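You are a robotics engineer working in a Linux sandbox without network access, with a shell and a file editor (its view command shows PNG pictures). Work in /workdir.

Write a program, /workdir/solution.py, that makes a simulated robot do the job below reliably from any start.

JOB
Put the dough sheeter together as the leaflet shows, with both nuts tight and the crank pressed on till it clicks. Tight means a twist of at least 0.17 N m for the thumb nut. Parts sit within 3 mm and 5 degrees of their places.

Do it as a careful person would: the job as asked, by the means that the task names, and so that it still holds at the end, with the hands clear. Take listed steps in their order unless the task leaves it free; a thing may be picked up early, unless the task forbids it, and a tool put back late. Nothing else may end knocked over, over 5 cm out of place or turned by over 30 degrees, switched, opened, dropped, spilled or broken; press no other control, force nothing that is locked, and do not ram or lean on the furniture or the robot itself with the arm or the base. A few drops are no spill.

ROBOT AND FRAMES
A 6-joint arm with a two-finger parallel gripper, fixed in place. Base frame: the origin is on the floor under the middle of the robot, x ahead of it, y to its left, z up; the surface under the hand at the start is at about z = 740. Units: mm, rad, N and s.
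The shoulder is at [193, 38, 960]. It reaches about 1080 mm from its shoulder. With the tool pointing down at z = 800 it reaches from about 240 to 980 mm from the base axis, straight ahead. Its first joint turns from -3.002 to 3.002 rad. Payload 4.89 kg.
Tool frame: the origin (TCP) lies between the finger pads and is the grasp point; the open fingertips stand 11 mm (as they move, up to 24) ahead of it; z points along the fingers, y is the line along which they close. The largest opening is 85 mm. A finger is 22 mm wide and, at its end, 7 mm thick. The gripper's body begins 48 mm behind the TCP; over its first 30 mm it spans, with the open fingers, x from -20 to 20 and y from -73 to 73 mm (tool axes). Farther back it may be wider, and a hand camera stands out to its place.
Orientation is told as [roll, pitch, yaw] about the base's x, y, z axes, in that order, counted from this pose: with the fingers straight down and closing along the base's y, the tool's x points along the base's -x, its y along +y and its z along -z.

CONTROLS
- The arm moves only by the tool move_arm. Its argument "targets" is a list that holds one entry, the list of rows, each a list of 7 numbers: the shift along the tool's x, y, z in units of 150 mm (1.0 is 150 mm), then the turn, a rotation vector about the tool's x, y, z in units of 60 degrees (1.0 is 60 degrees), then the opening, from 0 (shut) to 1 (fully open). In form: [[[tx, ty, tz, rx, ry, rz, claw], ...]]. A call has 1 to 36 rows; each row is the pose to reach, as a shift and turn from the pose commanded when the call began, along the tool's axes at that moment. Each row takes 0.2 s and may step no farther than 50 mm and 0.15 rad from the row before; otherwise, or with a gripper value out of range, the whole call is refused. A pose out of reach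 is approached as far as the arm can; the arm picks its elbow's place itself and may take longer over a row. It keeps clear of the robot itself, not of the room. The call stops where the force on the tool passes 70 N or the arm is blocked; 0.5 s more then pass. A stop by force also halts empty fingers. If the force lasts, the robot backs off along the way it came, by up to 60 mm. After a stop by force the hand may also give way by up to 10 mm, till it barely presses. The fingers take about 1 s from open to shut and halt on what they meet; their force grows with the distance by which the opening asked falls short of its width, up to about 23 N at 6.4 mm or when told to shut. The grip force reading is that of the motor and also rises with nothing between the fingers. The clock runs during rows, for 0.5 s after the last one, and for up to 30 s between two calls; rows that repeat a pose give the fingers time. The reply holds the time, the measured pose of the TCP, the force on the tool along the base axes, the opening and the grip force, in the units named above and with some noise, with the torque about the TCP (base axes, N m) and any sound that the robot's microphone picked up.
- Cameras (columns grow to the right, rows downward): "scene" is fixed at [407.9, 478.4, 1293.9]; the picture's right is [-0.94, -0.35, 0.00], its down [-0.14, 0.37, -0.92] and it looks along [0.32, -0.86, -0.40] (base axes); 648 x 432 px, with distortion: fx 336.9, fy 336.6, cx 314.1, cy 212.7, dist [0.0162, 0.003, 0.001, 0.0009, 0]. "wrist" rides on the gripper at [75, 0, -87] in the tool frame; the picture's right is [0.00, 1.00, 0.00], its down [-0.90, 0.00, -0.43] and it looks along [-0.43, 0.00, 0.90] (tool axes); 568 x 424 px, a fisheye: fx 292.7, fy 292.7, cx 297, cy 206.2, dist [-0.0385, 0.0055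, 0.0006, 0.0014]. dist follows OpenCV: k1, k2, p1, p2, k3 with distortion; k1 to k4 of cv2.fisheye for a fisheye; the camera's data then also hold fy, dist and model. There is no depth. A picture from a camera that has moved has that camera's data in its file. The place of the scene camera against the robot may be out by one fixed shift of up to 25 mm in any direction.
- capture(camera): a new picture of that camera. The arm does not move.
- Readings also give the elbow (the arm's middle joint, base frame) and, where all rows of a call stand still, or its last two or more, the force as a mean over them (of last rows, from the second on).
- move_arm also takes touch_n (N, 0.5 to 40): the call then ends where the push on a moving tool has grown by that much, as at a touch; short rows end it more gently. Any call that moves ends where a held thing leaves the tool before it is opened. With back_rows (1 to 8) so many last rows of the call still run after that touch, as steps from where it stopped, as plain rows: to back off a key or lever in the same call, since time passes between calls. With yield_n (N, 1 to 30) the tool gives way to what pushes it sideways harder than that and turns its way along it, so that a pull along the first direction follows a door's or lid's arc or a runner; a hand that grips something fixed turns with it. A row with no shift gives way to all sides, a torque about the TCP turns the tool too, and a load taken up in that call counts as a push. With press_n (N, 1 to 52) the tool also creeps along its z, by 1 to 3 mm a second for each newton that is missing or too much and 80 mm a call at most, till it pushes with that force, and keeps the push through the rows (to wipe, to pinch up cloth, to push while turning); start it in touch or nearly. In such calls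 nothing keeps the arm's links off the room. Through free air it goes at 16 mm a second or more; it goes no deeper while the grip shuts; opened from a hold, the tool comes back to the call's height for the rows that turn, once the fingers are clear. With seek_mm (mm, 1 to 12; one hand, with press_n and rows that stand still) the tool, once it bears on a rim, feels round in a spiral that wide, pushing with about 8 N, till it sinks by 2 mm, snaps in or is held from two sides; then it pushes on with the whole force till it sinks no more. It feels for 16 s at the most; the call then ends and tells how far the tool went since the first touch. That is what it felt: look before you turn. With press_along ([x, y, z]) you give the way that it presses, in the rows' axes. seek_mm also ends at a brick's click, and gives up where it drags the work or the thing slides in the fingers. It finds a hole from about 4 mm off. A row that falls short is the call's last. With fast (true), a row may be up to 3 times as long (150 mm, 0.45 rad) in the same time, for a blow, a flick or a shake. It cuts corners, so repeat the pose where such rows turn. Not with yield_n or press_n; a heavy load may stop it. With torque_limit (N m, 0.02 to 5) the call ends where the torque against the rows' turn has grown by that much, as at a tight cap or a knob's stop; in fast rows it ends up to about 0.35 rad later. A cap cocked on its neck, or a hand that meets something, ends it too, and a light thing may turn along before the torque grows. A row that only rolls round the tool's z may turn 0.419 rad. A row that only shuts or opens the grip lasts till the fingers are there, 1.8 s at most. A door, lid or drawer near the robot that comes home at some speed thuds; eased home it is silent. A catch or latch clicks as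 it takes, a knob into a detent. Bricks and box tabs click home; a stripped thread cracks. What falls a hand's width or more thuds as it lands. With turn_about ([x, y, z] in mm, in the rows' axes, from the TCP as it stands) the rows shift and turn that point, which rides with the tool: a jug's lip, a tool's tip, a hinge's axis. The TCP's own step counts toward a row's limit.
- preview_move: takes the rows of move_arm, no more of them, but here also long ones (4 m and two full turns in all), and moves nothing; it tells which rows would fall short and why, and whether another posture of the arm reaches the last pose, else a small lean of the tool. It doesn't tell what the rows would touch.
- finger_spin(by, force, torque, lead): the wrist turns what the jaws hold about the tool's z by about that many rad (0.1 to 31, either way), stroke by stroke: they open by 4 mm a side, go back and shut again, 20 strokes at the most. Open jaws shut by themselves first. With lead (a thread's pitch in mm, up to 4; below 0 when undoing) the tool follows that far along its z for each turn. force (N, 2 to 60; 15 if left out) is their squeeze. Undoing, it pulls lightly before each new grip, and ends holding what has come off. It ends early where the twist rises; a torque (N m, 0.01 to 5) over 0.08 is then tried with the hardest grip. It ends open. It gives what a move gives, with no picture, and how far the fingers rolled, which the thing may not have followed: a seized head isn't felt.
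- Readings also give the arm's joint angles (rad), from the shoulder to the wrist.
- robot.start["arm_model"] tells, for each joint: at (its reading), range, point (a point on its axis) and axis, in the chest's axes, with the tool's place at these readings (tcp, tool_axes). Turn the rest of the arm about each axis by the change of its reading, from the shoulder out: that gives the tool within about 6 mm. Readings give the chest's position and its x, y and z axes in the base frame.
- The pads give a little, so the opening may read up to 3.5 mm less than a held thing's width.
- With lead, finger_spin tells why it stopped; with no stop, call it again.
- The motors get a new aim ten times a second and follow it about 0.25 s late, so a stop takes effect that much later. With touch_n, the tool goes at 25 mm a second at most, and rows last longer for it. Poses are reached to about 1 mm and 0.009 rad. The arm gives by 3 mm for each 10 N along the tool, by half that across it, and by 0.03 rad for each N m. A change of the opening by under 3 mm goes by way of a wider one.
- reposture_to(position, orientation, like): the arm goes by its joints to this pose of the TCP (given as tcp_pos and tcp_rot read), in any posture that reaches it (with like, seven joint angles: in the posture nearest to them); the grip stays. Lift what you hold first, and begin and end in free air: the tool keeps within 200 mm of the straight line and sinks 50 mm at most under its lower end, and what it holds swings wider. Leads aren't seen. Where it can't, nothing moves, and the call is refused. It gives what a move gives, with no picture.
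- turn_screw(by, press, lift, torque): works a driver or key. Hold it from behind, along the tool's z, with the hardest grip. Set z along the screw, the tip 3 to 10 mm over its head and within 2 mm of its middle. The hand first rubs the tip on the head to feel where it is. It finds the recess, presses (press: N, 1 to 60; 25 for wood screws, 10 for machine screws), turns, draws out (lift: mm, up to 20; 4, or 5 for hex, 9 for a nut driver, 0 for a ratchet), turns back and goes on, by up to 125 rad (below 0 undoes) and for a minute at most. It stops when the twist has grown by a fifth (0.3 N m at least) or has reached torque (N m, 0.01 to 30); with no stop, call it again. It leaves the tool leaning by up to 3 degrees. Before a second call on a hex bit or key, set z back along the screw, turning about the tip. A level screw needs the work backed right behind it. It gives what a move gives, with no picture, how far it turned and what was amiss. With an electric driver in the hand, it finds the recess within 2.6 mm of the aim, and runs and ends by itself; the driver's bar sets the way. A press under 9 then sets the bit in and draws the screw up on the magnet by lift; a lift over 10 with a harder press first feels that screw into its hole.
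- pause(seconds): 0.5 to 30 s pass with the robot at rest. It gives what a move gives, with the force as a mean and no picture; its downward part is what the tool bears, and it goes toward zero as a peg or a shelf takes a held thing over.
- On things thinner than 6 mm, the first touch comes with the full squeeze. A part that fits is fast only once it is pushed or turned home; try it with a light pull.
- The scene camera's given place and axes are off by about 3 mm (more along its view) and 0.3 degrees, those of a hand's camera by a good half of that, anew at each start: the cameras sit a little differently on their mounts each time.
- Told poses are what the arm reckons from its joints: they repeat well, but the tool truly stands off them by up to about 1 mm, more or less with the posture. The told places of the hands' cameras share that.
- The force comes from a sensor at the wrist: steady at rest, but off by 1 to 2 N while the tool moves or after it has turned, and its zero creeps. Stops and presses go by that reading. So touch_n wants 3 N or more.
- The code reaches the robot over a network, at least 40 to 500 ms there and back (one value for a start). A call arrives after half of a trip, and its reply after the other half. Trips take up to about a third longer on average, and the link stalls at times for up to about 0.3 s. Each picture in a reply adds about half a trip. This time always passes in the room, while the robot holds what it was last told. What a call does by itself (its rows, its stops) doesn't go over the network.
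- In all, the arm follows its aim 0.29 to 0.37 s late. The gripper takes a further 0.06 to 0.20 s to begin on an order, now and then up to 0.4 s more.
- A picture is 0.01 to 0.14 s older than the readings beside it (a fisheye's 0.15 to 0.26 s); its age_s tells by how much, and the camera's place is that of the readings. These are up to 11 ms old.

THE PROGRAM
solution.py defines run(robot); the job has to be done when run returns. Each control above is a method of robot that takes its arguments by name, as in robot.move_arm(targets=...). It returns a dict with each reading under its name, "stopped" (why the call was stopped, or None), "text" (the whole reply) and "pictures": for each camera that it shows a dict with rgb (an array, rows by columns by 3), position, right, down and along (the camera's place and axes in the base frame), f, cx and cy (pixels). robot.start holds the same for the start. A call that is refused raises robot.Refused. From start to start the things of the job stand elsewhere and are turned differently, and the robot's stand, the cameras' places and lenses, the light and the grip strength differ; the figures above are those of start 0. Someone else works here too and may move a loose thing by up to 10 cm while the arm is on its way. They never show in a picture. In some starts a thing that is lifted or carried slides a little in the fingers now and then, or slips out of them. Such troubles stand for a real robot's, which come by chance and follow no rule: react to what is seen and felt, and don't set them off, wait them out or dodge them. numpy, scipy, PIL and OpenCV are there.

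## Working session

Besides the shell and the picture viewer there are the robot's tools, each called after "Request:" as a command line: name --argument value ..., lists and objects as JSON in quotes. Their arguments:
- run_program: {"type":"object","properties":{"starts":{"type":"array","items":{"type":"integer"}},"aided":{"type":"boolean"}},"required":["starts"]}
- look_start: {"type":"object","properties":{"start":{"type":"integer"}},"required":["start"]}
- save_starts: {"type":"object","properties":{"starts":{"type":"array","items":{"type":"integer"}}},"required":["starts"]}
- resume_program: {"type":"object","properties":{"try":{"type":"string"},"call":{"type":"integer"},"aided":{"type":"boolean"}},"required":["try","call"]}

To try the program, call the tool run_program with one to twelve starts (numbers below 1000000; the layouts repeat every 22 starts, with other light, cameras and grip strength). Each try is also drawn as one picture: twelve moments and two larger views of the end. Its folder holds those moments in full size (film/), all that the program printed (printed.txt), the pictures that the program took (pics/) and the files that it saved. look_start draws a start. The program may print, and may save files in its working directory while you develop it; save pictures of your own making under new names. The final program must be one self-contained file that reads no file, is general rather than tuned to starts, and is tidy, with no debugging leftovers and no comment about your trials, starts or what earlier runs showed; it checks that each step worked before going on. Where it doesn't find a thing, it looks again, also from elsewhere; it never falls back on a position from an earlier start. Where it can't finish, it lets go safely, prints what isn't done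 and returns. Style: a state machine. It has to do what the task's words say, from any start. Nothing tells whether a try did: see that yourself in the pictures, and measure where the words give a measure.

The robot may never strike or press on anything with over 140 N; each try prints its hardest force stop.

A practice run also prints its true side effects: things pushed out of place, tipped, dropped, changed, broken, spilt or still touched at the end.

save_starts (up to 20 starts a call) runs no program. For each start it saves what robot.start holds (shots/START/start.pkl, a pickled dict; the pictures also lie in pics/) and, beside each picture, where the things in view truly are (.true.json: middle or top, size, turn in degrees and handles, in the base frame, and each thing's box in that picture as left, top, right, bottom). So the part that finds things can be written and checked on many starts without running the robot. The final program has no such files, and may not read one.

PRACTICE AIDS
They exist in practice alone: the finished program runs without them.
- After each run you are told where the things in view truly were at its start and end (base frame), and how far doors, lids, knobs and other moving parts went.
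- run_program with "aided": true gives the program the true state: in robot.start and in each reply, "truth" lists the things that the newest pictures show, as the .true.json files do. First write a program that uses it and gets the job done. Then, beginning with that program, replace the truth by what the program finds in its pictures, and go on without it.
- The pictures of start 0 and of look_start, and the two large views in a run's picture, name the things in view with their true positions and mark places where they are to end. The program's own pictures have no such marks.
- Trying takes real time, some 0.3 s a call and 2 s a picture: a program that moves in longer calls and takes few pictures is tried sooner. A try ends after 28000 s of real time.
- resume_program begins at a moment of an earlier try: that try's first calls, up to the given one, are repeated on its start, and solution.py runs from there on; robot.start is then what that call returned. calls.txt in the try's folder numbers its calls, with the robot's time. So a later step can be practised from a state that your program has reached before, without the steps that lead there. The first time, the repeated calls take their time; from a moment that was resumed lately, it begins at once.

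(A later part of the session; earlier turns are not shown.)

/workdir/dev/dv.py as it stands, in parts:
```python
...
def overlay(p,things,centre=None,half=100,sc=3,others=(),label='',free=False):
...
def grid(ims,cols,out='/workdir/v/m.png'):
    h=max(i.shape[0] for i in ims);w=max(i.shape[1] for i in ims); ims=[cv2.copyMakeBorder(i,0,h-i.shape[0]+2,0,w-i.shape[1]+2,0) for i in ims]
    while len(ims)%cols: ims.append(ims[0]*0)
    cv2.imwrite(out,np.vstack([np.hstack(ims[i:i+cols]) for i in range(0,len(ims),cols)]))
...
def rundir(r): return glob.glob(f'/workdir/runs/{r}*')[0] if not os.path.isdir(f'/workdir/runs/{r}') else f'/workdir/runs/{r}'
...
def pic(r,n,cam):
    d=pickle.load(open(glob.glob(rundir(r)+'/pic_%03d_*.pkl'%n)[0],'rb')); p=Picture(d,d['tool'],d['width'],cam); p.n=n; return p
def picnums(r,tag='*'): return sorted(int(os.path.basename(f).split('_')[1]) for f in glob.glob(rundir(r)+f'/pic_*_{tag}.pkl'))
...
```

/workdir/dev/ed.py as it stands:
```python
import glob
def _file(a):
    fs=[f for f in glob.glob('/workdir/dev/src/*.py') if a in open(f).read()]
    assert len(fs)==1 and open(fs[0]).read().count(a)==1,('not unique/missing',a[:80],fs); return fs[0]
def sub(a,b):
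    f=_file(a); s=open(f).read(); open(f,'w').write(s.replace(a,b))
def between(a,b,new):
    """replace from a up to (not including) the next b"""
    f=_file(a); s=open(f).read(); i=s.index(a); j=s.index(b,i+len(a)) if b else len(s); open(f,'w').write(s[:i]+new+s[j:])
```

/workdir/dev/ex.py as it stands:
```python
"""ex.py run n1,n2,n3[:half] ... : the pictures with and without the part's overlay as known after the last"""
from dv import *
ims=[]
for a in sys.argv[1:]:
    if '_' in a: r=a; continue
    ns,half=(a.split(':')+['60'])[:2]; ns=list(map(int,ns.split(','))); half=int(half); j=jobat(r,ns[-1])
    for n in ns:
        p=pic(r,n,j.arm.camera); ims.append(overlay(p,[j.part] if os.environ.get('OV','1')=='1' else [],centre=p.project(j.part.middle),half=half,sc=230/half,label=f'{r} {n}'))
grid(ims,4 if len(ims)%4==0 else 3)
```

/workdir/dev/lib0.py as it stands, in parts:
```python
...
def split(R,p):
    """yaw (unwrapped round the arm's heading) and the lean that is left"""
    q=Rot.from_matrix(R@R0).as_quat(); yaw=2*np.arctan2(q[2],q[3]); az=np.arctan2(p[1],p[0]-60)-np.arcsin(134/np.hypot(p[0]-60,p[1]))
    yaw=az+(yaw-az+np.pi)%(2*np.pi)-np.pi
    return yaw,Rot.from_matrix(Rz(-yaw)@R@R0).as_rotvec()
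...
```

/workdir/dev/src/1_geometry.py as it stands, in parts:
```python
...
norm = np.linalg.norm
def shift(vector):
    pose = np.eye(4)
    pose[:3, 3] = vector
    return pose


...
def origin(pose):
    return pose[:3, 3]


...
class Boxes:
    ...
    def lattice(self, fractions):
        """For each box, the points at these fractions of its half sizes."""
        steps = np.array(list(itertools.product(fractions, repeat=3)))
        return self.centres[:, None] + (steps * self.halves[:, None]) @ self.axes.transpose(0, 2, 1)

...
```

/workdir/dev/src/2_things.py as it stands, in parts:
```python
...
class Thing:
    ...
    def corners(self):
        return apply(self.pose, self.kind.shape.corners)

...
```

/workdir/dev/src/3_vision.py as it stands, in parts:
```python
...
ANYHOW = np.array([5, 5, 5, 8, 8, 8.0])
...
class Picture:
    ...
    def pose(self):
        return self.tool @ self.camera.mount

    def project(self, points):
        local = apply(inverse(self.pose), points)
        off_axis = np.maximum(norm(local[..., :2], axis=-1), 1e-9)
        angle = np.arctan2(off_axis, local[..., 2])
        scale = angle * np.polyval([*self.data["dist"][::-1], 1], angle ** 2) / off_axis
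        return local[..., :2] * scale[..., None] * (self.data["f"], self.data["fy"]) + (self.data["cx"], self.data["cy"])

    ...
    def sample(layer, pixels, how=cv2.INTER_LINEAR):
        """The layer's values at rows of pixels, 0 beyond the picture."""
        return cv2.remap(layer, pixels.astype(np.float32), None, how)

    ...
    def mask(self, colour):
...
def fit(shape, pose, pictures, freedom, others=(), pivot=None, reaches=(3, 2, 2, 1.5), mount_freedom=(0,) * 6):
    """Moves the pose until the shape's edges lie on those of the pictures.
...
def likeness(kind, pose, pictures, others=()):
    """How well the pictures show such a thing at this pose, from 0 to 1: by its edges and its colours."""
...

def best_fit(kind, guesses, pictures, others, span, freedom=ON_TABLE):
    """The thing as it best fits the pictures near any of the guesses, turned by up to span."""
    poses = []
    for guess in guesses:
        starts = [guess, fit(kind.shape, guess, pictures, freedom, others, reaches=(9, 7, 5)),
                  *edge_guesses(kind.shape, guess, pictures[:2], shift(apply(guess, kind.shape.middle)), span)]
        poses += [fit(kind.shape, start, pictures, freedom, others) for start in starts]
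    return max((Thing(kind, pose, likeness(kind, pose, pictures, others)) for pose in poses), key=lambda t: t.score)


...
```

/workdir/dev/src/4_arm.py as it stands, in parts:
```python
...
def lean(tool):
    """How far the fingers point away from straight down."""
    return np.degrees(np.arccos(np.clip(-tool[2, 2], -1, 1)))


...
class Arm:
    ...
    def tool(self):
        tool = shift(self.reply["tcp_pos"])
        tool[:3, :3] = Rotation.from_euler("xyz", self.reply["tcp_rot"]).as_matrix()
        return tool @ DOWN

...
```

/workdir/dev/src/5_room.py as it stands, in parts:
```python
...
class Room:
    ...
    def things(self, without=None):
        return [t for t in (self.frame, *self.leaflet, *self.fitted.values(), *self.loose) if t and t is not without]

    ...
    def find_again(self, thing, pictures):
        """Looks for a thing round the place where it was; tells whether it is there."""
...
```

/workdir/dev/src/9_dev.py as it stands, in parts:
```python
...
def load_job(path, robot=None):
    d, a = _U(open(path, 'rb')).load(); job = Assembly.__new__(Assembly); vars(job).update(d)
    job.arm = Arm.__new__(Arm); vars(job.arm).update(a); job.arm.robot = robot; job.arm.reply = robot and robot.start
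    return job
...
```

View /workdir/v/m.png

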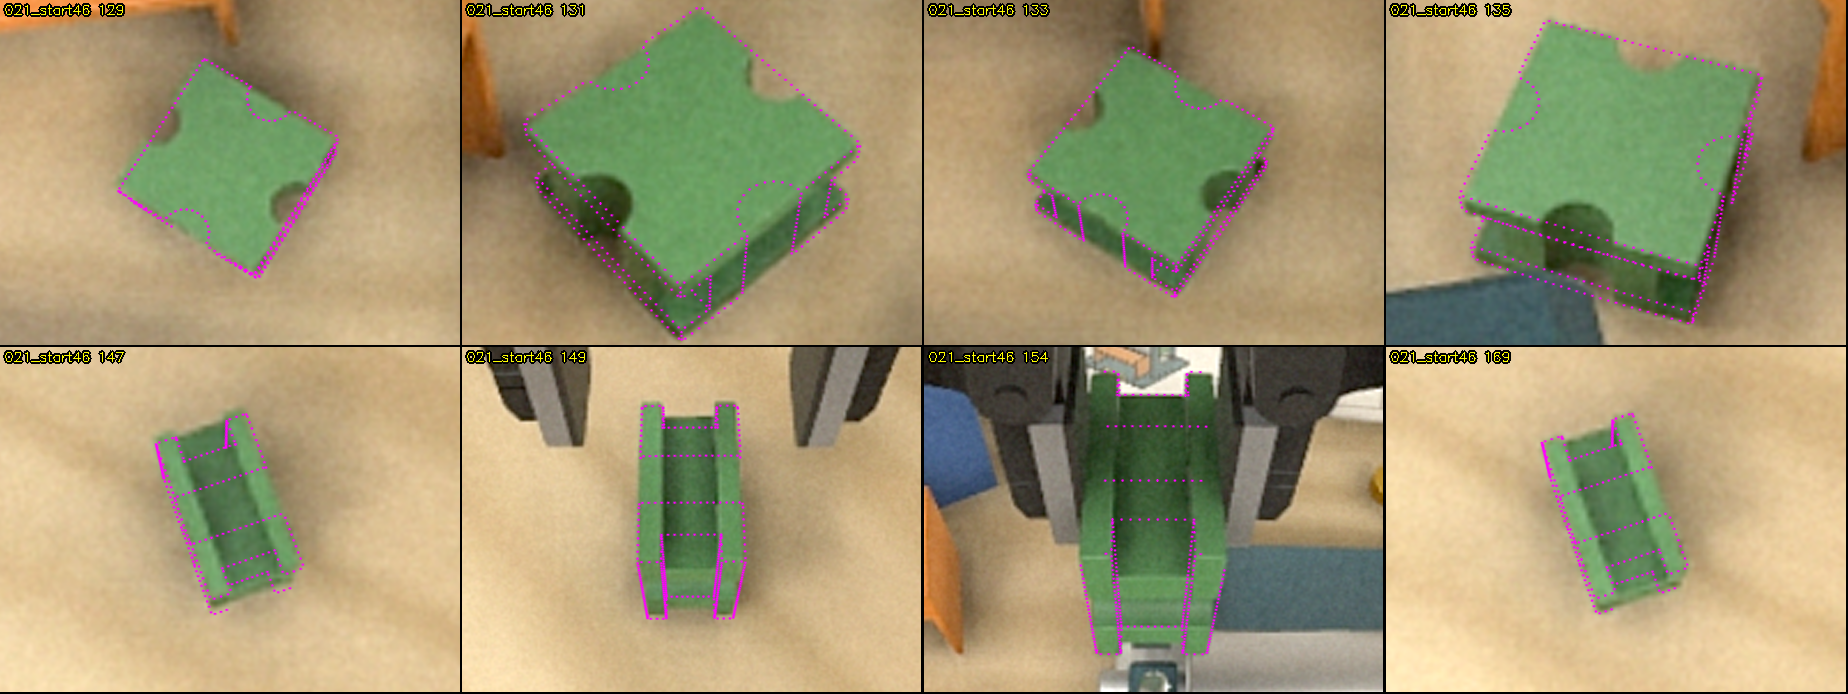

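```bash
cd /workdir/runs; for s in 44 48 49 50 51 52 53; do echo == $s; grep -v '^ ' 021_start$s/log.txt | awk '{ if ($1=="TROUBLE") {printf "\n  !%s: ", substr($0,9,32)} else if ($1=="EXAMINE"||$1=="SEARCH"||$1=="SET_DOWN"||$1=="VERIFY"||$1=="LOWER"||$1=="NUDGE"||$1=="REACH") {printf "%s%s ", tolower(substr($1,1,3)), $(NF-2)} }'; echo; done
```

```text
== 44
rea39 
  !DROP row 8: exa48 rea54 ver66 rea69 set75 rea80 
  !it has been moved: rea84 
  !DROP row 12: exa93 
  !it can't be made out: sea99 
  !it wasn't found: sea119 
  !it wasn't found: sea139 
  !it wasn't found: sea164 
  !it wasn't found: sea189 exa211 
  !it can't be made out: sea217 
  !it wasn't found: rea243 
  !DROP row 1: exa252 rea258 ver270 rea273 
  !DROP row 1: exa282 rea288 ver299 rea302 
  !DROP row 6: exa311 rea317 ver328 rea331 
  !DROP row 3: exa340 rea346 ver361 
== 48
rea34 
  !DROP row 4: exa43 rea49 set55 exa60 rea66 set73 exa78 rea84 set90 exa95 rea101 
  !the fingers didn't get hold of i: exa109 
  !there is no way to grip it: exa117 
  !there is no way to grip it: exa125 
  !there is no way to grip it: exa133 
  !there is no way to grip it: rea141 set147 rea152 
  !DROP row 6: exa161 
  !it can't be made out: sea167 
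  !it wasn't found: sea187 exa211 
  !it can't be made out: sea217 exa239 
  !it can't be made out: sea245 
  !it wasn't found: sea265 exa287 
  !it can't be made out: sea293 exa317 
  !it can't be made out: sea323 
  !it wasn't found: rea345 
  !DROP row 2: exa354 rea360 ver371 rea374 
  !DROP row 6: exa383 
  !there is no way to grip it: exa391 
  !it can't be made out: sea397 exa419 
  !there is no way to grip it: exa427 
  !it can't be made out: sea433 exa455 
  !it can't be made out: sea461 exa483 
  !it can't be made out: sea489 exa507 
  !there is no way to grip it: exa515 
  !it can't be made out: sea521 exa543 
  !it can't be made out: rea551 
  !DROP row 6: exa560 rea566 ver577 rea580 
  !DROP row 3: exa589 rea595 ver610 
== 49
rea34 ver45 rea49 set55 rea60 
  !DROP row 14: exa69 rea75 set81 rea86 
  !it has been moved: rea90 
  !it has been moved: rea94 
  !it has been moved: rea98 
  !it has been moved: 
== 50
rea34 
  !DROP row 4: exa43 rea49 set55 exa60 rea66 set72 exa77 rea83 set89 exa94 rea100 set106 exa111 rea117 set123 exa128 rea134 set140 exa145 rea151 set157 exa162 rea168 set174 exa179 rea185 set191 rea196 
  !DROP row 7: exa205 rea211 set217 exa222 
  !there is no way to grip it: exa230 
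  !there is no way to grip it: exa238 
  !there is no way to grip it: exa246 
  !there is no way to grip it: exa254 
  !there is no way to grip it: exa262 
  !there is no way to grip it: exa270 
  !there is no way to grip it: exa278 
  !there is no way to grip it: rea286 
  !DROP row 1: exa295 
  !it can't be made out: sea301 exa325 
  !it can't be made out: sea331 
  !it wasn't found: sea351 
  !it wasn't found: sea371 
  !it wasn't found: sea391 exa420 
  !it can't be made out: sea426 exa454 
  !it can't be made out: sea460 
  !it isn't where it was: sea486 
  !it wasn't found: rea508 
  !DROP row 0: exa517 rea523 ver534 rea537 
  !DROP row 10: exa546 rea552 set558 rea563 set569 rea574 set580 rea585 set591 rea596 set602 rea607 
  !stopped in row 5: the held thing: exa614 rea620 set626 rea631 set637 
== 51
rea34 
  !it has been moved: rea38 
  !DROP row 1: exa47 rea53 ver64 rea68 ver79 rea83 ver94 rea97 
  !DROP row 1: exa106 rea112 ver123 rea126 
  !DROP row 3: exa135 rea141 ver152 rea155 
  !DROP row 10: 
  !it isn't where it was: sea168 exa194 
  !it can't be made out: sea196 exa223 
  !it can't be made out: sea225 exa254 
  !it can't be made out: sea256 
  !it isn't where it was: sea280 exa309 
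  !it can't be made out: sea311 exa340 
  !it can't be made out: sea342 exa366 
  !it can't be made out: sea368 
  !it isn't where it was: 
== 52
rea39 ver50 rea54 
  !DROP row 12: exa63 rea69 ver80 rea84 
  !DROP row 3: exa93 rea99 ver110 rea113 
  !DROP row 10: exa122 rea128 ver139 rea142 ver153 rea156 
  !DROP row 11: exa165 rea171 ver182 rea185 set191 rea196 
  !DROP row 11: exa205 
  !it can't be made out: sea211 exa233 
  !it can't be made out: sea239 exa261 
  !it can't be made out: sea267 exa289 
  !it can't be made out: sea295 exa317 
  !it can't be made out: sea323 exa345 
  !it can't be made out: sea351 exa373 
  !it can't be made out: sea379 exa401 
  !it can't be made out: 
== 53
rea34 set40 rea45 
  !DROP row 7: exa54 rea60 
  !stopped in row 7: the held thing: exa68 rea74 set80 rea85 ver96 rea100 ver111 rea115 ver126 rea129 
  !DROP row 4: exa138 rea144 set150 exa155 
  !there is no way to grip it: exa163 
  !there is no way to grip it: exa171 
  !there is no way to grip it: exa179 
  !there is no way to grip it: exa187 
  !there is no way to grip it: exa195 
  !there is no way to grip it: exa203 
  !there is no way to grip it: exa211 
  !there is no way to grip it: rea219 
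  !DROP row 1: exa228 rea234 
  !stopped in row 1: the held thing: exa242 rea248 ver260 rea263 set269 rea274 set280 rea285 
  !DROP row 5: exa294 rea300 ver311 
```

```bash
cd /workdir/dev; export OMP_NUM_THREADS=1 OPENBLAS_NUM_THREADS=1; python ex.py 021_start44 97:170 021_start48 47:140 64:140 113:140 165:170 387:140 021_start49 73 88:100 021_start50 47:140 64:140 209:170 226:170 299:170 550:80 565:120 021_start51 196:100
```

```text
(no output)
```

View /workdir/v/m.png

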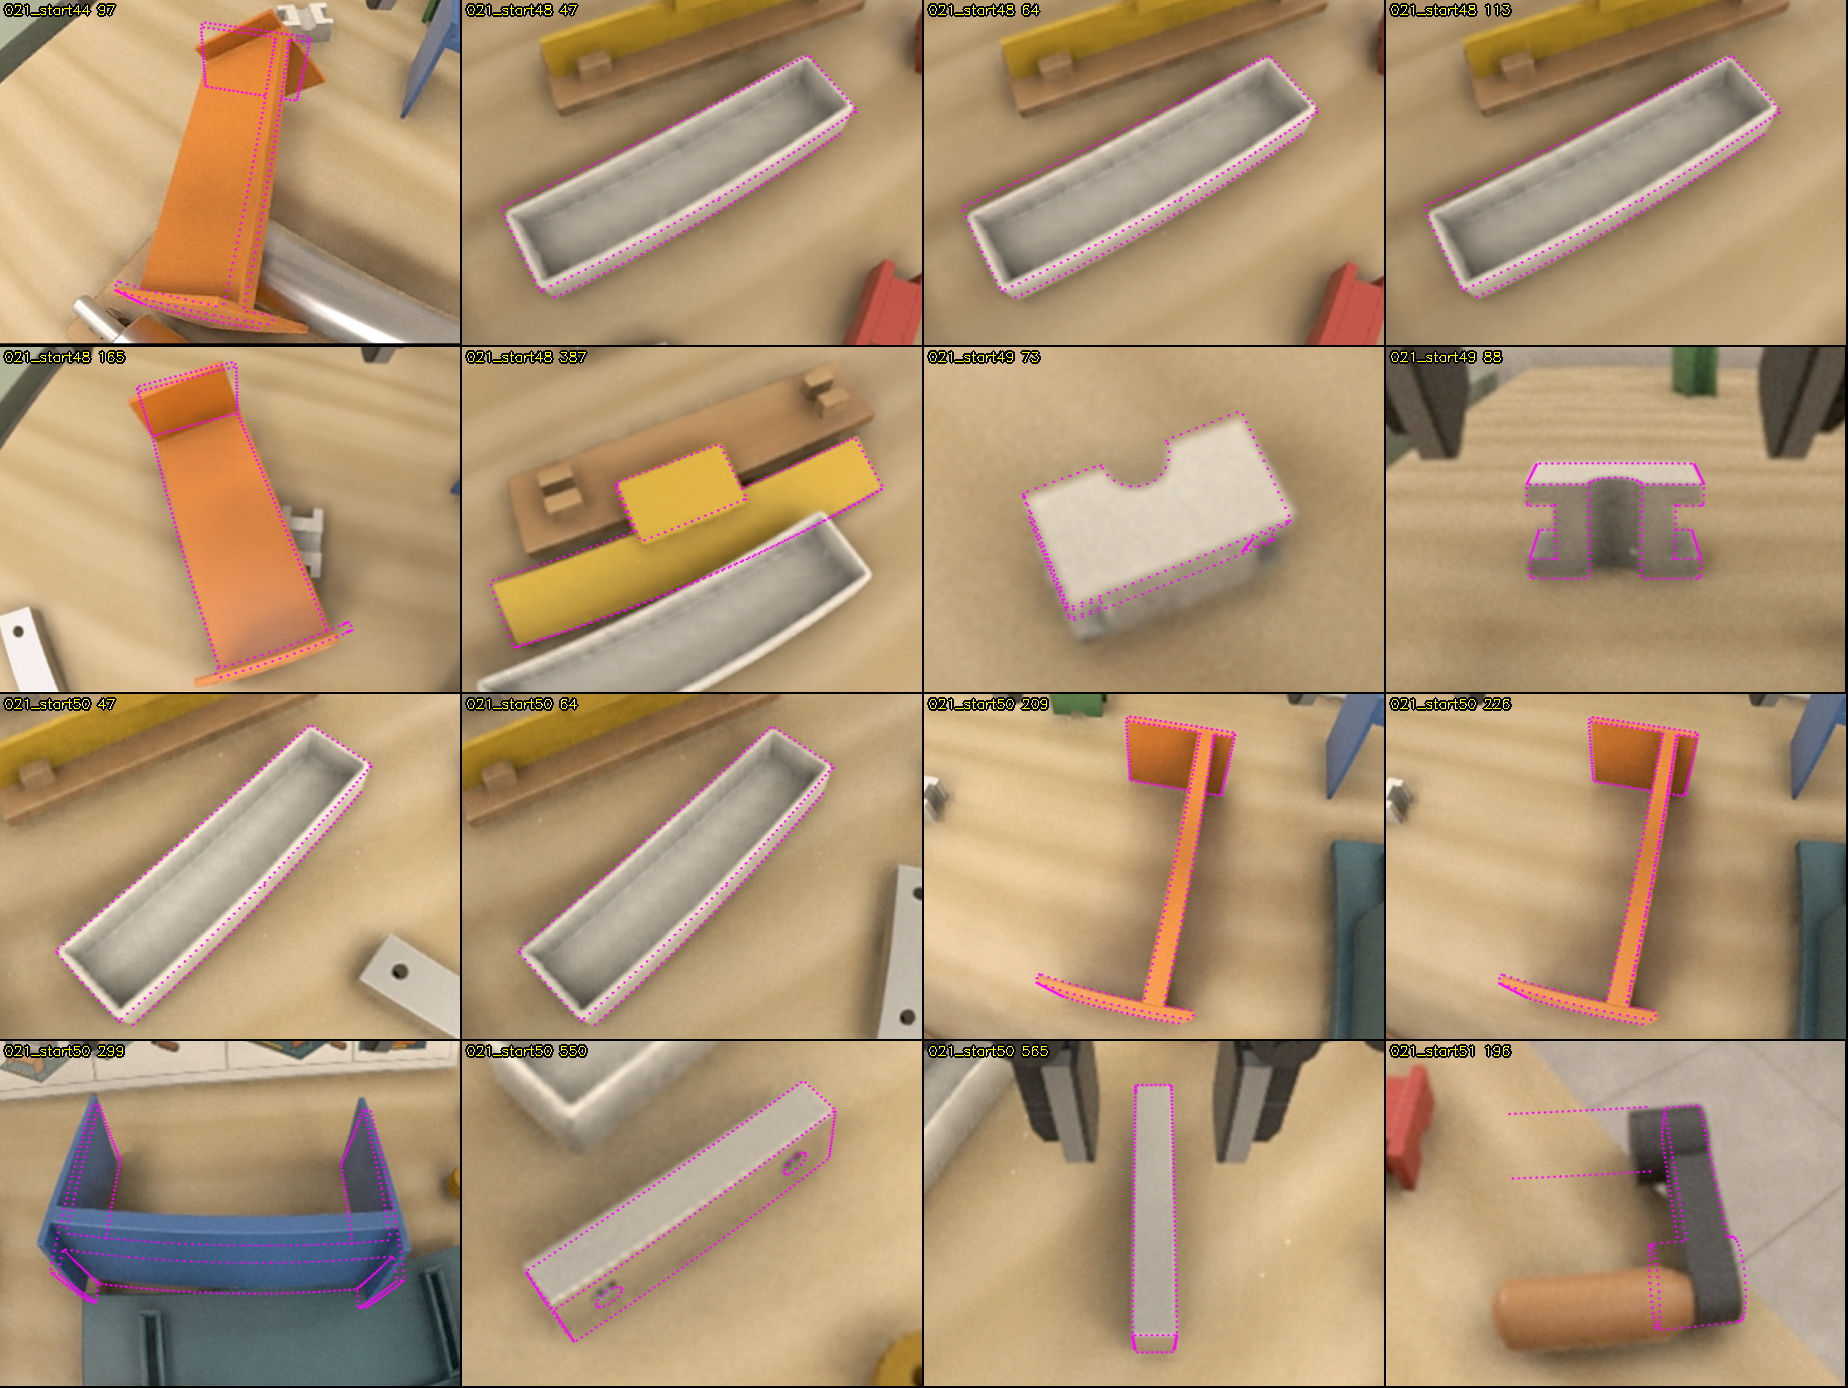

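```bash
cd /workdir/dev; export OMP_NUM_THREADS=1 OPENBLAS_NUM_THREADS=1; cat > t30.py <<'E'
from dv import *
for r,ns in (('021_start50',(49,66,211,552,563,574,607,620)),('021_start53',(144,)),('021_start48',(49,66))):
  for n in ns:
    j=load_job(rundir(r)+'/state_%03d_reach.pkl'%n); p=j.plan
    print(r,n,j.part.kind.name,'up',j.part.pose[2,:3],'grip w',p.grip.width,'along',p.grip.tool[:3,2],'pick lean %.0f'%lean(p.pick.tool),'put up',p.put.part[2,:3],'lean %.0f'%lean(p.put.tool),p.final, 'pickpart',p.pick.part[2,:3])
E
python t30.py; grep -A12 'REACH.*call 86 ' ../runs/021_start49/log.txt | cut -c1-150; grep -A16 'REACH.*call \(552\|607\) ' ../runs/021_start50/log.txt | cut -c1-170; cat t16.py
```

```text
021_start50 49 cap bar up [0. 0. 1.] grip w 24 along [ 0. -0. -1.] pick lean 0 put up [0. 0. 1.] lean 0 False pickpart [0. 0. 1.]
021_start50 66 cap bar up [0. 0. 1.] grip w 24 along [ 0. -0. -1.] pick lean 0 put up [0. 0. 1.] lean 0 False pickpart [0. 0. 1.]
021_start50 211 gap block up [0. 0. 1.] grip w 24 along [ 0. -0. -1.] pick lean 0 put up [0. 0. 1.] lean 0 False pickpart [0. 0. 1.]
021_start50 552 cap bar up [-1.  0.  0.] grip w 12 along [1. 0. 0.] pick lean 0 put up [-1.  0.  0.] lean 0 False pickpart [-1.  0.  0.]
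021_start50 563 cap bar up [-1.  0.  0.] grip w 12 along [1. 0. 0.] pick lean 0 put up [-1.  0.  0.] lean 0 False pickpart [-1.  0.  0.]
021_start50 574 cap bar up [-1.  0.  0.] grip w 12 along [1. 0. 0.] pick lean 0 put up [-1.  0.  0.] lean 0 False pickpart [-1.  0.  0.]
021_start50 607 cap bar up [-1.  0.  0.] grip w 12 along [1. 0. 0.] pick lean 0 put up [-1.  0.  0.] lean 0 False pickpart [-1.  0.  0.]
021_start50 620 cap bar up [-1.  0.  0.] grip w 12 along [1. 0. 0.] pick lean 0 put up [-1.  0.  0.] lean 0 False pickpart [-1.  0.  0.]
021_start53 144 flour pan up [0. 0. 1.] grip w 38 along [ 0.  0. -1.] pick lean 0 put up [0. 0. 1.] lean 0 False pickpart [0. 0. 1.]
021_start48 49 cap bar up [0. 0. 1.] grip w 24 along [ 0. -0. -1.] pick lean 0 put up [0. 0. 1.] lean 0 False pickpart [0. 0. 1.]
021_start48 66 top block up [0. 0. 1.] grip w 24 along [ 0. -0. -1.] pick lean 0 put up [0. 0. 1.] lean 0 False pickpart [0. 0. 1.]
REACH [right bed block] call 86 cpu 81
    #87 t271 move_a16  p[-509.4 -174.    56.5] F[-0.9 -4.6 -3.1] M[ 0.68 -0.14 -0.02] w58.0 g0  
      fit reach (-0.00 -0.47 -0.96 |-0.04 -0.00  0.00) 
      likeness reach bed block 0.15
TROUBLE it has been moved
RECOVER [right bed block] call 88 cpu 81
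CHOOSE [right bed block] call 88 cpu 81
LOCATE [right bed block] call 88 cpu 81
    #89 t276 move_a16  p[-525.6 -108.1  220. ] F[-1.  -2.5 -3.1] M[ 0.28 -0.21 -0.01] w85.2 g0  
      likeness find_again bed block 0.64
      likeness find_again bed block 0.64
PREPARE [right bed block] call 90 cpu 81
REACH [right bed block] call 90 cpu 85
REACH [left cap bar] call 552 cpu 708
    #553 t1865 move_a24  p[199.6 -55.9  81.8] F[ 2.5 -0.3  0.6] M[-0.04  0.35 -0.02] w28.1 g0  
      fit reach (-0.00 -0.03  0.08 | 0.07 -0.00 -0.00) 
      likeness reach cap bar 0.74
    #555 t1869 move_a12 {'touch_n': 6} p[199.6 -56.   35.9] F[ 0.4 -0.2 -0.9] M[0.04 0.04 0.01] w28.1 g0  
GRASP [left cap bar] call 555 cpu 708
    #556 t1871 move_a3  p[199.7 -55.9  35.8] F[ 0.4 -0.4  0.1] M[ 0.08  0.04 -0.01] w12.0 g24  
    #557 t1873 move_a5  p[199.5 -56.   56.5] F[ 0.1  0.4 -0.2] M[-0.04  0.02 -0.02] w12.0 g23  
CARRY [left cap bar] call 557 cpu 708
    #558 t1877 move_a15  p[312.4 -68.6  54.3] F[-2.1  1.  -0.1] M[-0.06 -0.3  -0.  ] w12.0 g25  
SET_DOWN [left cap bar] call 558 cpu 708
    #559 t1881 move_a16 {'touch_n': 3} p[312.2 -68.6  35.9] F[ 0.1 -0.5 -0.1] M[0.06 0.01 0.  ] w12.0 g24 row 15: touch 
RELEASE [left cap bar] call 559 cpu 708
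    #560 t1883 move_a3  p[312.2 -68.5  35.9] F[ 0.2 -0.4 -0.8] M[ 0.03  0.03 -0.01] w28.4 g0  
    #561 t1885 move_a6  p[312.3 -68.6  81. ] F[ 0.4 -0.5 -0.3] M[0.06 0.04 0.01] w28.4 g0  
CHOOSE [left cap bar] call 561 cpu 708
LOCATE [left cap bar] call 561 cpu 708
--
REACH [left cap bar] call 607 cpu 715
    #608 t2000 move_a9  p[312.5 -68.8  81.4] F[-0.6  0.4 -0. ] M[-0.03 -0.08 -0.  ] w28.4 g0  
      fit reach (-0.00  0.47  0.05 | 0.02  0.00 -0.00) 
      likeness reach cap bar 0.75
    #610 t2004 move_a12 {'touch_n': 6} p[312.7 -68.1  36.5] F[ 0.1 -0.2 -0.5] M[0.02 0.01 0.  ] w28.4 g0  
GRASP [left cap bar] call 610 cpu 715
    #611 t2006 move_a3  p[312.7 -68.1  36.5] F[ 0.4  0.2 -0.4] M[-0.04  0.06  0.01] w12.0 g24  
    #612 t2008 move_a5  p[313.4 -68.7  56.6] F[-0.1  0.2 -0.5] M[-0.05 -0.02 -0.  ] w0.0 g20 row 5: the held thing left the tool 
TROUBLE stopped in row 5: the held thing left the tool; the commanded pose is now the measured one
RECOVER [left cap bar] call 612 cpu 715
CHOOSE [left cap bar] call 612 cpu 715
LOCATE [left cap bar] call 612 cpu 715
    #613 t2011 move_a10  p[328.  -50.6 217.3] F[ 0.1  0.2 -0.6] M[-0.02  0.02  0.01] w85.2 g0  
      likeness find_again cap bar 0.78
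      likeness find_again cap bar 0.50
      likeness find_again cap bar 0.52
      likeness find_again cap bar 0.44
from dv import *
rng=np.random.default_rng(int(sys.argv[1])); move=float(sys.argv[2])
for r in sys.argv[3:]:
    f=sorted(glob.glob(rundir(r)+'/state_*_choose.pkl'))[0]; j=load_job(f); room=j.room; t0=time.time(); out=[]
    if not hasattr(room,'homes'): room.homes={t.kind:t.pose for t in room.loose+room.leaflet if t.kind.stand}
    for step in STEPS:
        j.step=step; moved=False
        for k in range(5):
            parts=[t for t in room.loose if t.kind is step.kind]
            if not parts: out.append('MISSING '+step.name); break
            j.part=t=min(parts,key=lambda t:(not t.handled,bearing(t.middle)[1]))
            if move and not moved and not t.kind.stand:
                moved=True
                for _ in range(30):
                    q=shift(apply(turn(Z,rng.uniform(0,360)),(rng.uniform(40,move),0,0)))@t.pose@turn(Z,rng.uniform(-25,25))
                    if t.kind.shape.hull.at(q).gap(Boxes.joined(room.solids(t)))>10 and cv2.pointPolygonTest(room.corners.astype(np.float32),tuple(q[:2,3]),True)>40: t.pose=q; break
            try: j.prepare()
            except Trouble:
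                out.append('FAIL %s at %s gap %.0f'%(step.name,np.round(bearing(t.middle)),t.hull.gap(Boxes.joined(room.solids(t)),99))); room.loose.remove(t); t.pose=room.seat(step); room.fitted[step]=t; break
            j.part.pose=j.plan.put.part; j.part.handled=True
            if j.plan.final:
                room.loose.remove(t); room.fitted[step]=t; t.pose=room.seat(step)
                if k>1: out.append('%s x%d'%(step.kind.name,k))
                break
        else: out.append('LOOP '+step.name)
    print(r,'%.0fs'%(time.time()-t0),'relays',sum(j.setbacks.values()),'; '.join(out),flush=True)
```

```bash
cd /workdir/dev; export OMP_NUM_THREADS=1 OPENBLAS_NUM_THREADS=1; cat > cases.py <<'E'
from dv import *
def cases(pat='0[12]*'):
    """first examine after each drop: (run, state call, picture numbers)"""
    for d in sorted(glob.glob(f'/workdir/runs/{pat}')):
        if not os.path.exists(d+'/log.txt') or int(os.path.basename(d)[:3])<17: continue
        fresh=False
        for l in open(d+'/log.txt'):
            if l.startswith('TROUBLE') and ('DROP' in l or 'left the tool' in l): fresh=True
            if l.startswith('EXAMINE') and fresh:
                fresh=False; n=int(l.split()[-3]); r=os.path.basename(d)
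                yield r,n,[k for k in picnums(r,'examine') if n<k<=n+7]
if __name__=='__main__':
    ims=[]
    for r,n,ns in cases():
        j=load_job(rundir(r)+'/state_%03d_examine.pkl'%n); ps=[pic(r,k,j.arm.camera) for k in ns]; t0=time.time()
        if len(sys.argv)>1 and not any(a in f'{r}:{n}' or a in j.part.kind.name for a in sys.argv[1:]): continue
        ok=j.room.find_again(j.part,ps); s=likeness(j.part.kind,j.part.pose,ps,j.room.things(j.part))
        print(r,n,len(ns),j.part.kind.name,ok,'%.2f'%s,'up',j.part.pose[2,:3],'low %.1f'%(j.part.corners[:,2].min()-j.room.height),'%.0fs'%(time.time()-t0),flush=True)
        p=ps[-1]; half=int(np.clip(1.6*j.part.kind.shape.radius*300/norm(j.part.middle-origin(p.pose)),40,200))
        ims.append(overlay(p,[j.part],half=half,sc=135/half,label=f'{r[-2:]} {n} {s:.2f}'))
    grid(ims,7)
E
python cases.py
```

```text
018_start35 105 3 bed block True 0.74 up [0. 0. 1.] low 0.0 5s
018_start35 261 3 thumb nut True 0.71 up [0. 0. 1.] low 0.0 4s
018_start35 315 3 crank True 0.47 up [0. 1. 0.] low 0.0 3s
018_start38 164 1 gap block True 0.72 up [0. 0. 1.] low 0.0 1s
018_start38 230 3 top block True 0.74 up [0. 0. 1.] low -0.0 5s
018_start38 244 3 top block True 0.74 up [0. 0. 1.] low -0.0 5s
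018_start38 364 2 crank False 0.39 up [0. 1. 0.] low 0.0 0s
019_start45 209 3 top block True 0.68 up [-1.  0.  0.] low 10.0 5s
019_start45 313 3 crank True 0.66 up [0. 0. 1.] low 0.0 3s
021_start44 48 3 flour pan True 0.65 up [-0.   -0.03  1.  ] low -1.8 3s
021_start44 93 3 take-off table False 0.10 up [0. 1. 0.] low 11.0 6s
021_start44 252 3 feed table True 0.66 up [0. 0. 1.] low 0.0 4s
021_start44 282 3 finger guard True 0.71 up [0. 0. 1.] low 10.0 4s
021_start44 311 3 cap bar True 0.62 up [0. 0. 1.] low -0.0 2s
021_start44 340 3 thumb nut True 0.71 up [0. 0. 1.] low 0.0 3s
021_start46 58 3 bed block True 0.75 up [0. 0. 1.] low 0.0 4s
021_start46 88 3 drive roller True 0.83 up [0. 0. 1.] low 13.9 6s
021_start46 129 3 gap block True 0.44 up [-1.  0.  0.] low 0.0 4s
021_start47 43 3 bed block True 0.72 up [0. 0. 1.] low 0.0 8s
021_start47 113 3 finger guard True 0.70 up [0. 0. 1.] low 10.0 5s
021_start47 186 3 cap bar True 0.64 up [0. 0. 1.] low 0.0 3s
021_start47 226 1 crank True 0.69 up [0. 0. 1.] low 0.0 2s
021_start48 43 3 flour pan True 0.69 up [ 0.  0. -1.] low 0.0 5s
021_start48 161 3 take-off table False 0.19 up [-0.04 -0.04 -1.  ] low -2.4 4s
021_start48 354 3 feed table True 0.67 up [0. 0. 1.] low 0.0 5s
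021_start48 383 3 finger guard True 0.54 up [-0.01  0.94  0.35] low -1.9 6s
021_start48 560 3 cap bar True 0.68 up [0. 0. 1.] low 0.0 2s
021_start48 589 3 thumb nut True 0.70 up [0. 0. 1.] low 0.0 4s
021_start49 69 3 bed block True 0.60 up [-1.  0.  0.] low 0.0 7s
021_start50 43 3 flour pan True 0.71 up [ 0.  0. -1.] low 0.0 6s
021_start50 205 3 take-off table True 0.65 up [0. 1. 0.] low 0.0 4s
021_start50 295 3 feed table False 0.20 up [0. 1. 0.] low -0.0 9s
021_start50 517 3 finger guard True 0.64 up [0. 0. 1.] low 10.0 4s
021_start50 546 3 cap bar True 0.60 up [-1.  0.  0.] low 0.0 4s
021_start50 614 3 cap bar True 0.63 up [-1.  0.  0.] low 0.0 3s
021_start51 47 3 bed block True 0.67 up [0. 0. 1.] low 0.0 7s
021_start51 106 3 finger guard True 0.65 up [0. 0. 1.] low 10.0 4s
021_start51 135 3 cap bar True 0.65 up [0. 0. 1.] low 0.0 4s
021_start51 194 1 crank False 0.20 up [ 0. -1.  0.] low 0.0 2s
021_start52 63 3 bed block True 0.71 up [0. 0. 1.] low 0.0 10s
021_start52 93 3 drive roller True 0.78 up [0. 0. 1.] low 13.9 10s
021_start52 122 3 gap block True 0.70 up [0. 0. 1.] low 0.0 4s
021_start52 165 3 plain roller True 0.79 up [0. 0. 1.] low 0.0 4s
021_start52 205 3 top block False 0.12 up [-1.  0.  0.] low 0.0 9s
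021_start53 54 3 bed block True 0.64 up [-1.  0.  0.] low 0.0 11s
021_start53 68 3 bed block True 0.63 up [-1.  0.  0.] low 0.0 12s
021_start53 138 3 finger guard True 0.65 up [-0.12  0.98 -0.14] low 0.5 6s
021_start53 228 3 cap bar True 0.73 up [-0.09  0.    1.  ] low -1.7 3s
021_start53 242 3 cap bar True 0.67 up [0. 0. 1.] low -0.0 3s
021_start53 294 3 crank True 0.69 up [0. 0. 1.] low 0.0 3s
```

View /workdir/v/m.png

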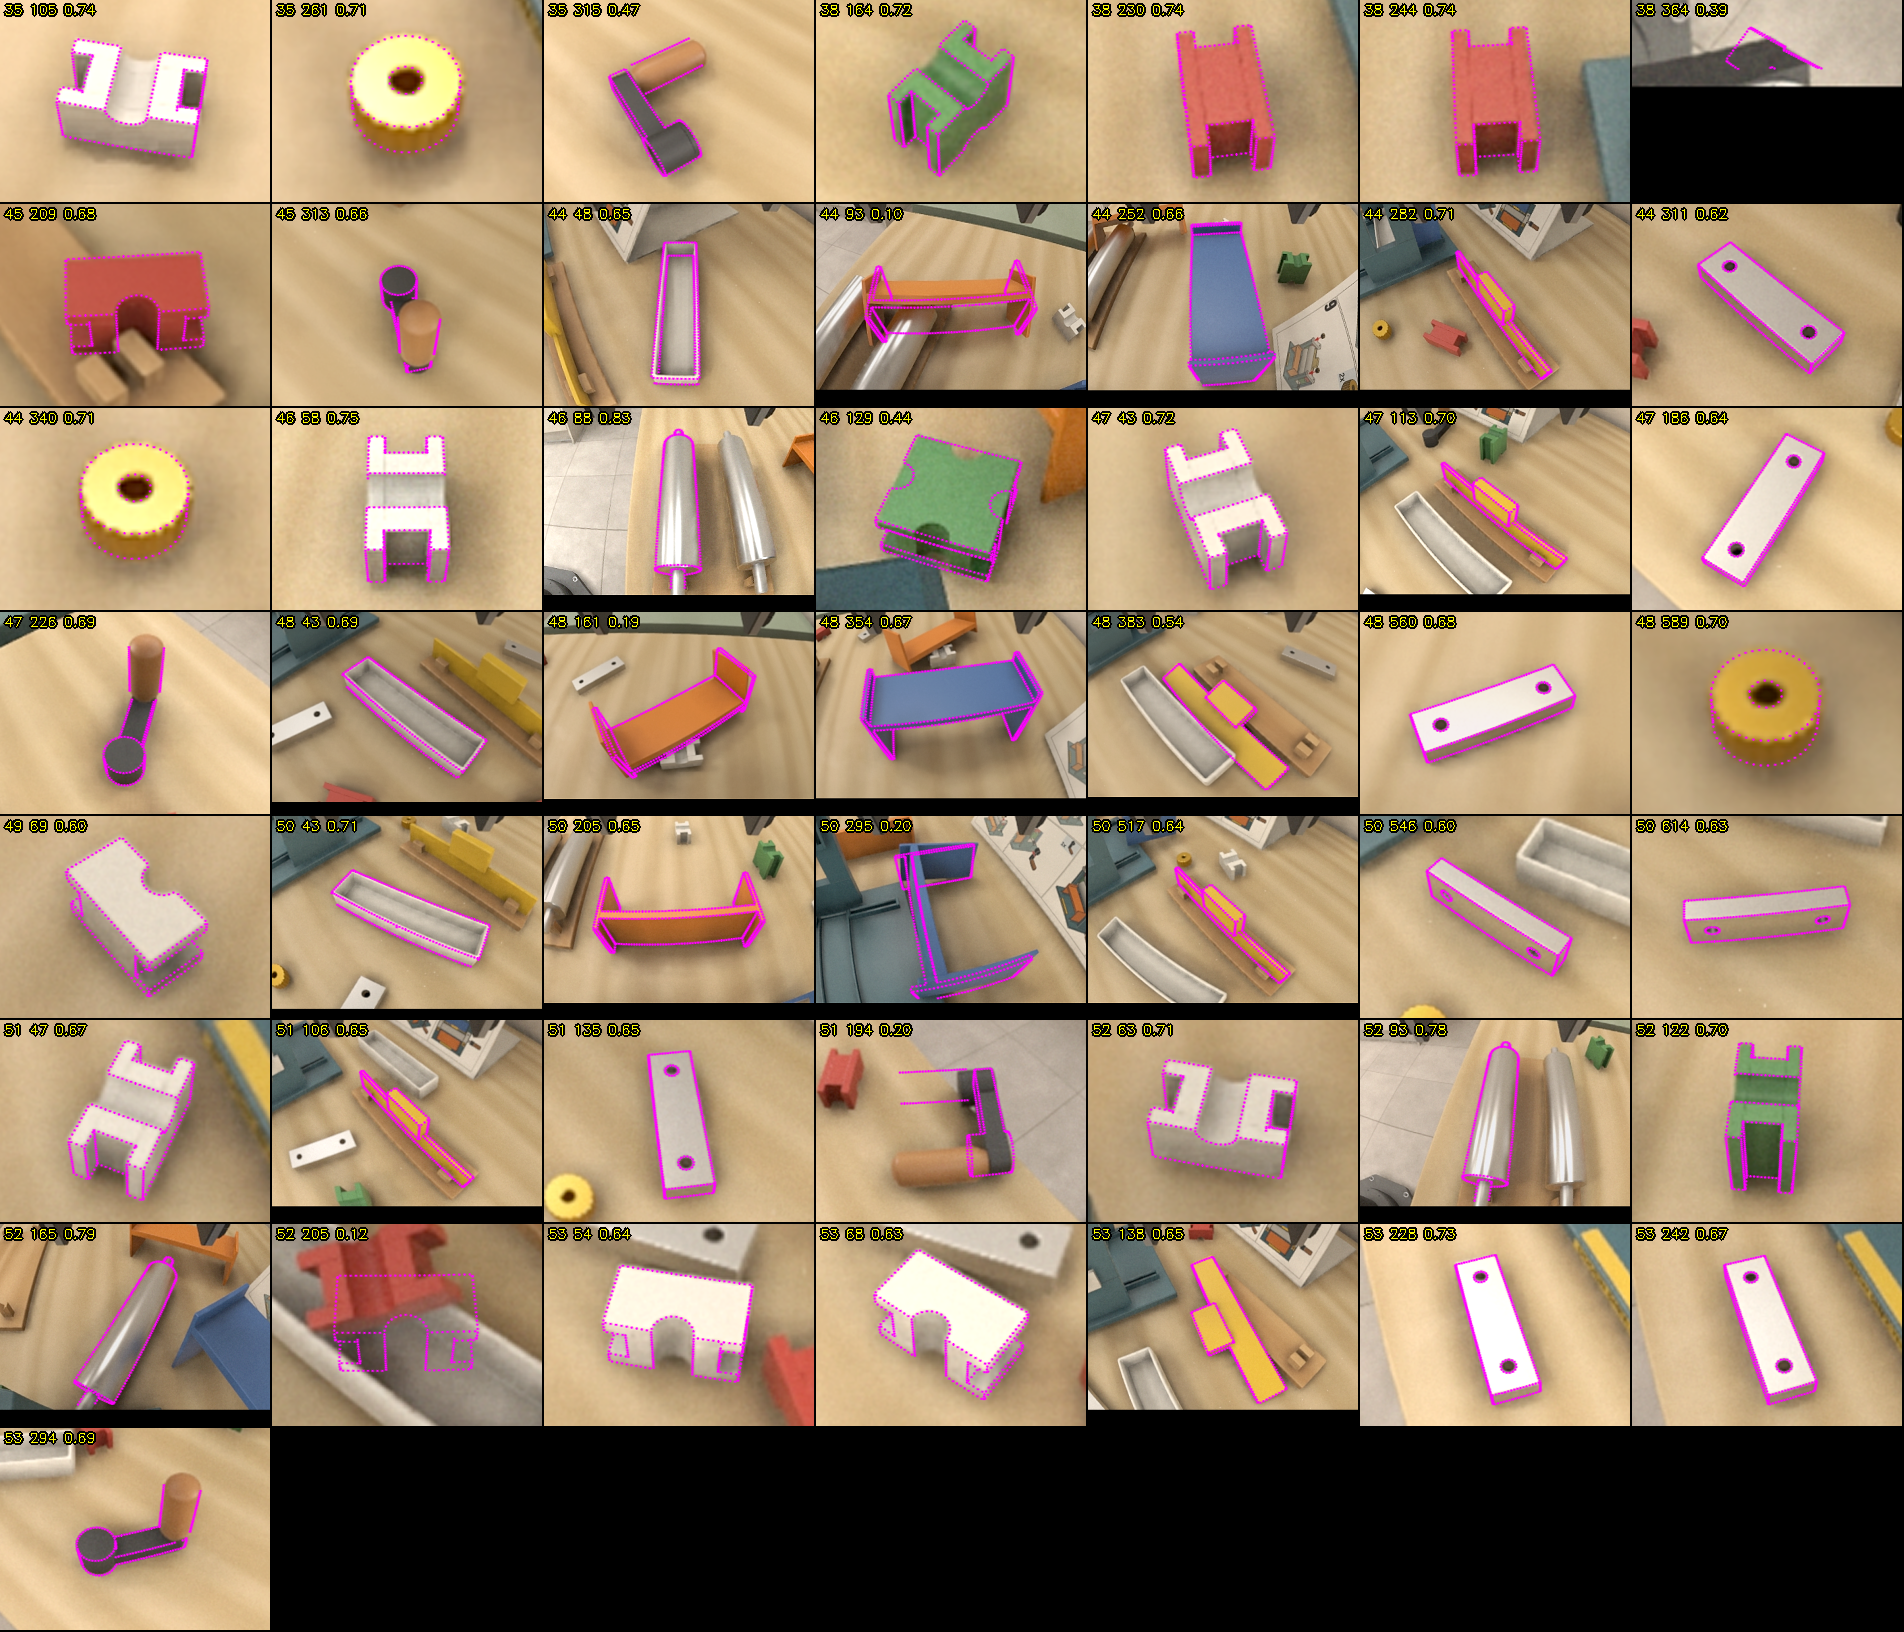

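```bash
cd /workdir/dev; export OMP_NUM_THREADS=1 OPENBLAS_NUM_THREADS=1; cp -r src /workdir/dev/src_1110; cat > e1.py <<'E'
from ed import *
sub('''def best_fit(kind''','''def slanted_guesses(kind, centre, pictures, count=24):
    """Poses near the centre, at any slant, that put the thing within its colour in all pictures."""
    points = np.vstack((kind.patch or kind.shape.hull).lattice((-0.9, 0, 0.9)))
    middle, random = points.mean(0), np.random.default_rng(0)
    off_colour = [cv2.distanceTransform(each.free & ~each.mask(kind.colour), cv2.DIST_L2, 3) for each in pictures]
    poses = np.tile(shift(centre), (120, 1, 1))
    poses[:, :3, :3] = Rotation.random(len(poses), random).as_matrix()
    misses = np.full(len(poses), np.inf)
    for stride in np.geomspace(12, 0.8, 300):
        trials, steps = poses.copy(), random.normal(0, stride, (2, len(poses), 3))
        trials[:, :3, 3] += steps[0]
        trials[:, :3, :3] = Rotation.from_rotvec(steps[1] / kind.shape.radius).as_matrix() @ poses[:, :3, :3]
        moved = (points - middle) @ trials[:, :3, :3].transpose(0, 2, 1) + trials[:, None, :3, 3]
        missed = sum(np.sqrt(each.sample(layer, each.project(moved).clip(8, each.size - 9))).mean(1)
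                     for each, layer in zip(pictures, off_colour))
        better = missed < misses
        poses[better], misses[better] = trials[better], missed[better]
    return poses[np.argsort(misses)[:count]] @ shift(-middle)


def best_fit(kind''')
E
python e1.py; cat > t31.py <<'E'
from cases import *
ims=[]
for r,n,ns in cases():
    if not any(a in f'{r}:{n}' for a in sys.argv[1:]): continue
    j=load_job(rundir(r)+'/state_%03d_examine.pkl'%n); ps=[pic(r,k,j.arm.camera) for k in ns]; t0=time.time(); k=j.part.kind; oth=j.room.things(j.part)
    G=slanted_guesses(k,j.part.middle,ps); t1=time.time()
    F=[fit(k.shape,g,ps,ANYHOW,oth,reaches=(9,7,6,5,4,3,2,2)) for g in G]; S=np.array([likeness(k,f,ps,oth) for f in F]); j.part.pose=F[S.argmax()]
    print(r,n,k.name,'%.1fs %.1fs'%(t1-t0,time.time()-t1),(S*100).astype(int),'up',j.part.pose[2,:3],'low %.1f'%(j.part.corners[:,2].min()-j.room.height),flush=True)
    p=ps[-1]; half=int(np.clip(1.6*k.shape.radius*300/norm(j.part.middle-origin(p.pose)),40,200)); ims.append(overlay(p,[j.part],half=half,sc=170/half,label=f'{r[-2:]} {n} {S.max():.2f}'))
grid(ims,5)
E
python t31.py 44:93 46:129 48:43 48:161 48:383 50:295 51:194 52:205 35:315 53:54
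```

```text
018_start35 315 crank 0.5s 1.6s [41 42 48 28 47 43 45 25 53 47 24 17 17 24 24 27 26 14 23 19 15 17 14 16] up [-0.01  1.   -0.04] low -0.8
021_start44 93 take-off table 0.8s 2.7s [71 71 71 71 71 71 71 71 71 50 71 71 21 25 26 25 20 27 27 19 23 19 29 26] up [-0.06 -0.62  0.78] low 0.3
021_start46 129 gap block 1.3s 2.8s [61 24 24 25 27 24 26 26 23 23 25 61 23 24 24 29 28 22 22 25 25 22 22 20] up [-1.   -0.01  0.  ] low -0.4
021_start48 43 flour pan 0.3s 1.6s [43 34 33 33 29 40 51 48 31 40 49 30 41 34 32 24 34 25 45 27 33 25 23 43] up [0.   0.94 0.35] low -18.4
021_start48 161 take-off table 0.8s 2.1s [68 68 68 68 43 38 48 48 49 48 48 49 49 37 48 31 48 67 37 19 18 19 49 18] up [-0.   -0.25 -0.97] low 0.5
021_start48 383 finger guard 0.5s 1.5s [18  9 11 19 13 20 12 25 16  9  8 14 11 15  7  8  8  7 11 17 13 10 10  7] up [0.08 0.28 0.96] low -56.9
021_start50 295 feed table 0.9s 3.2s [ 5 66 65 66 67 65 68 67 67 18 21 20 66 17 22 19 17 23 14 24 23 24 14 14] up [-0.02 -0.99  0.15] low -0.0
021_start51 194 crank 0.2s 0.5s [16 17 18 26 24 16 42 31 13 26 20 22 16 19 15 29 25 31 17 10 17 15 39 22] up [-0.42 -0.87 -0.24] low -159.9
021_start52 205 top block 1.2s 2.1s [74 74 66 65 65 74 74 65 65 74 66 66 65 65 74 74 66 74 75 74 74 65 74 74] up [ 0.34  0.4  -0.85] low 7.5
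021_start53 54 bed block 1.4s 2.1s [64 14 16 12 14 13 15 12 15 14 15 15 15 16 13 15 12 15 12 12 14 15 16 15] up [ 1. -0.  0.] low 0.0
```

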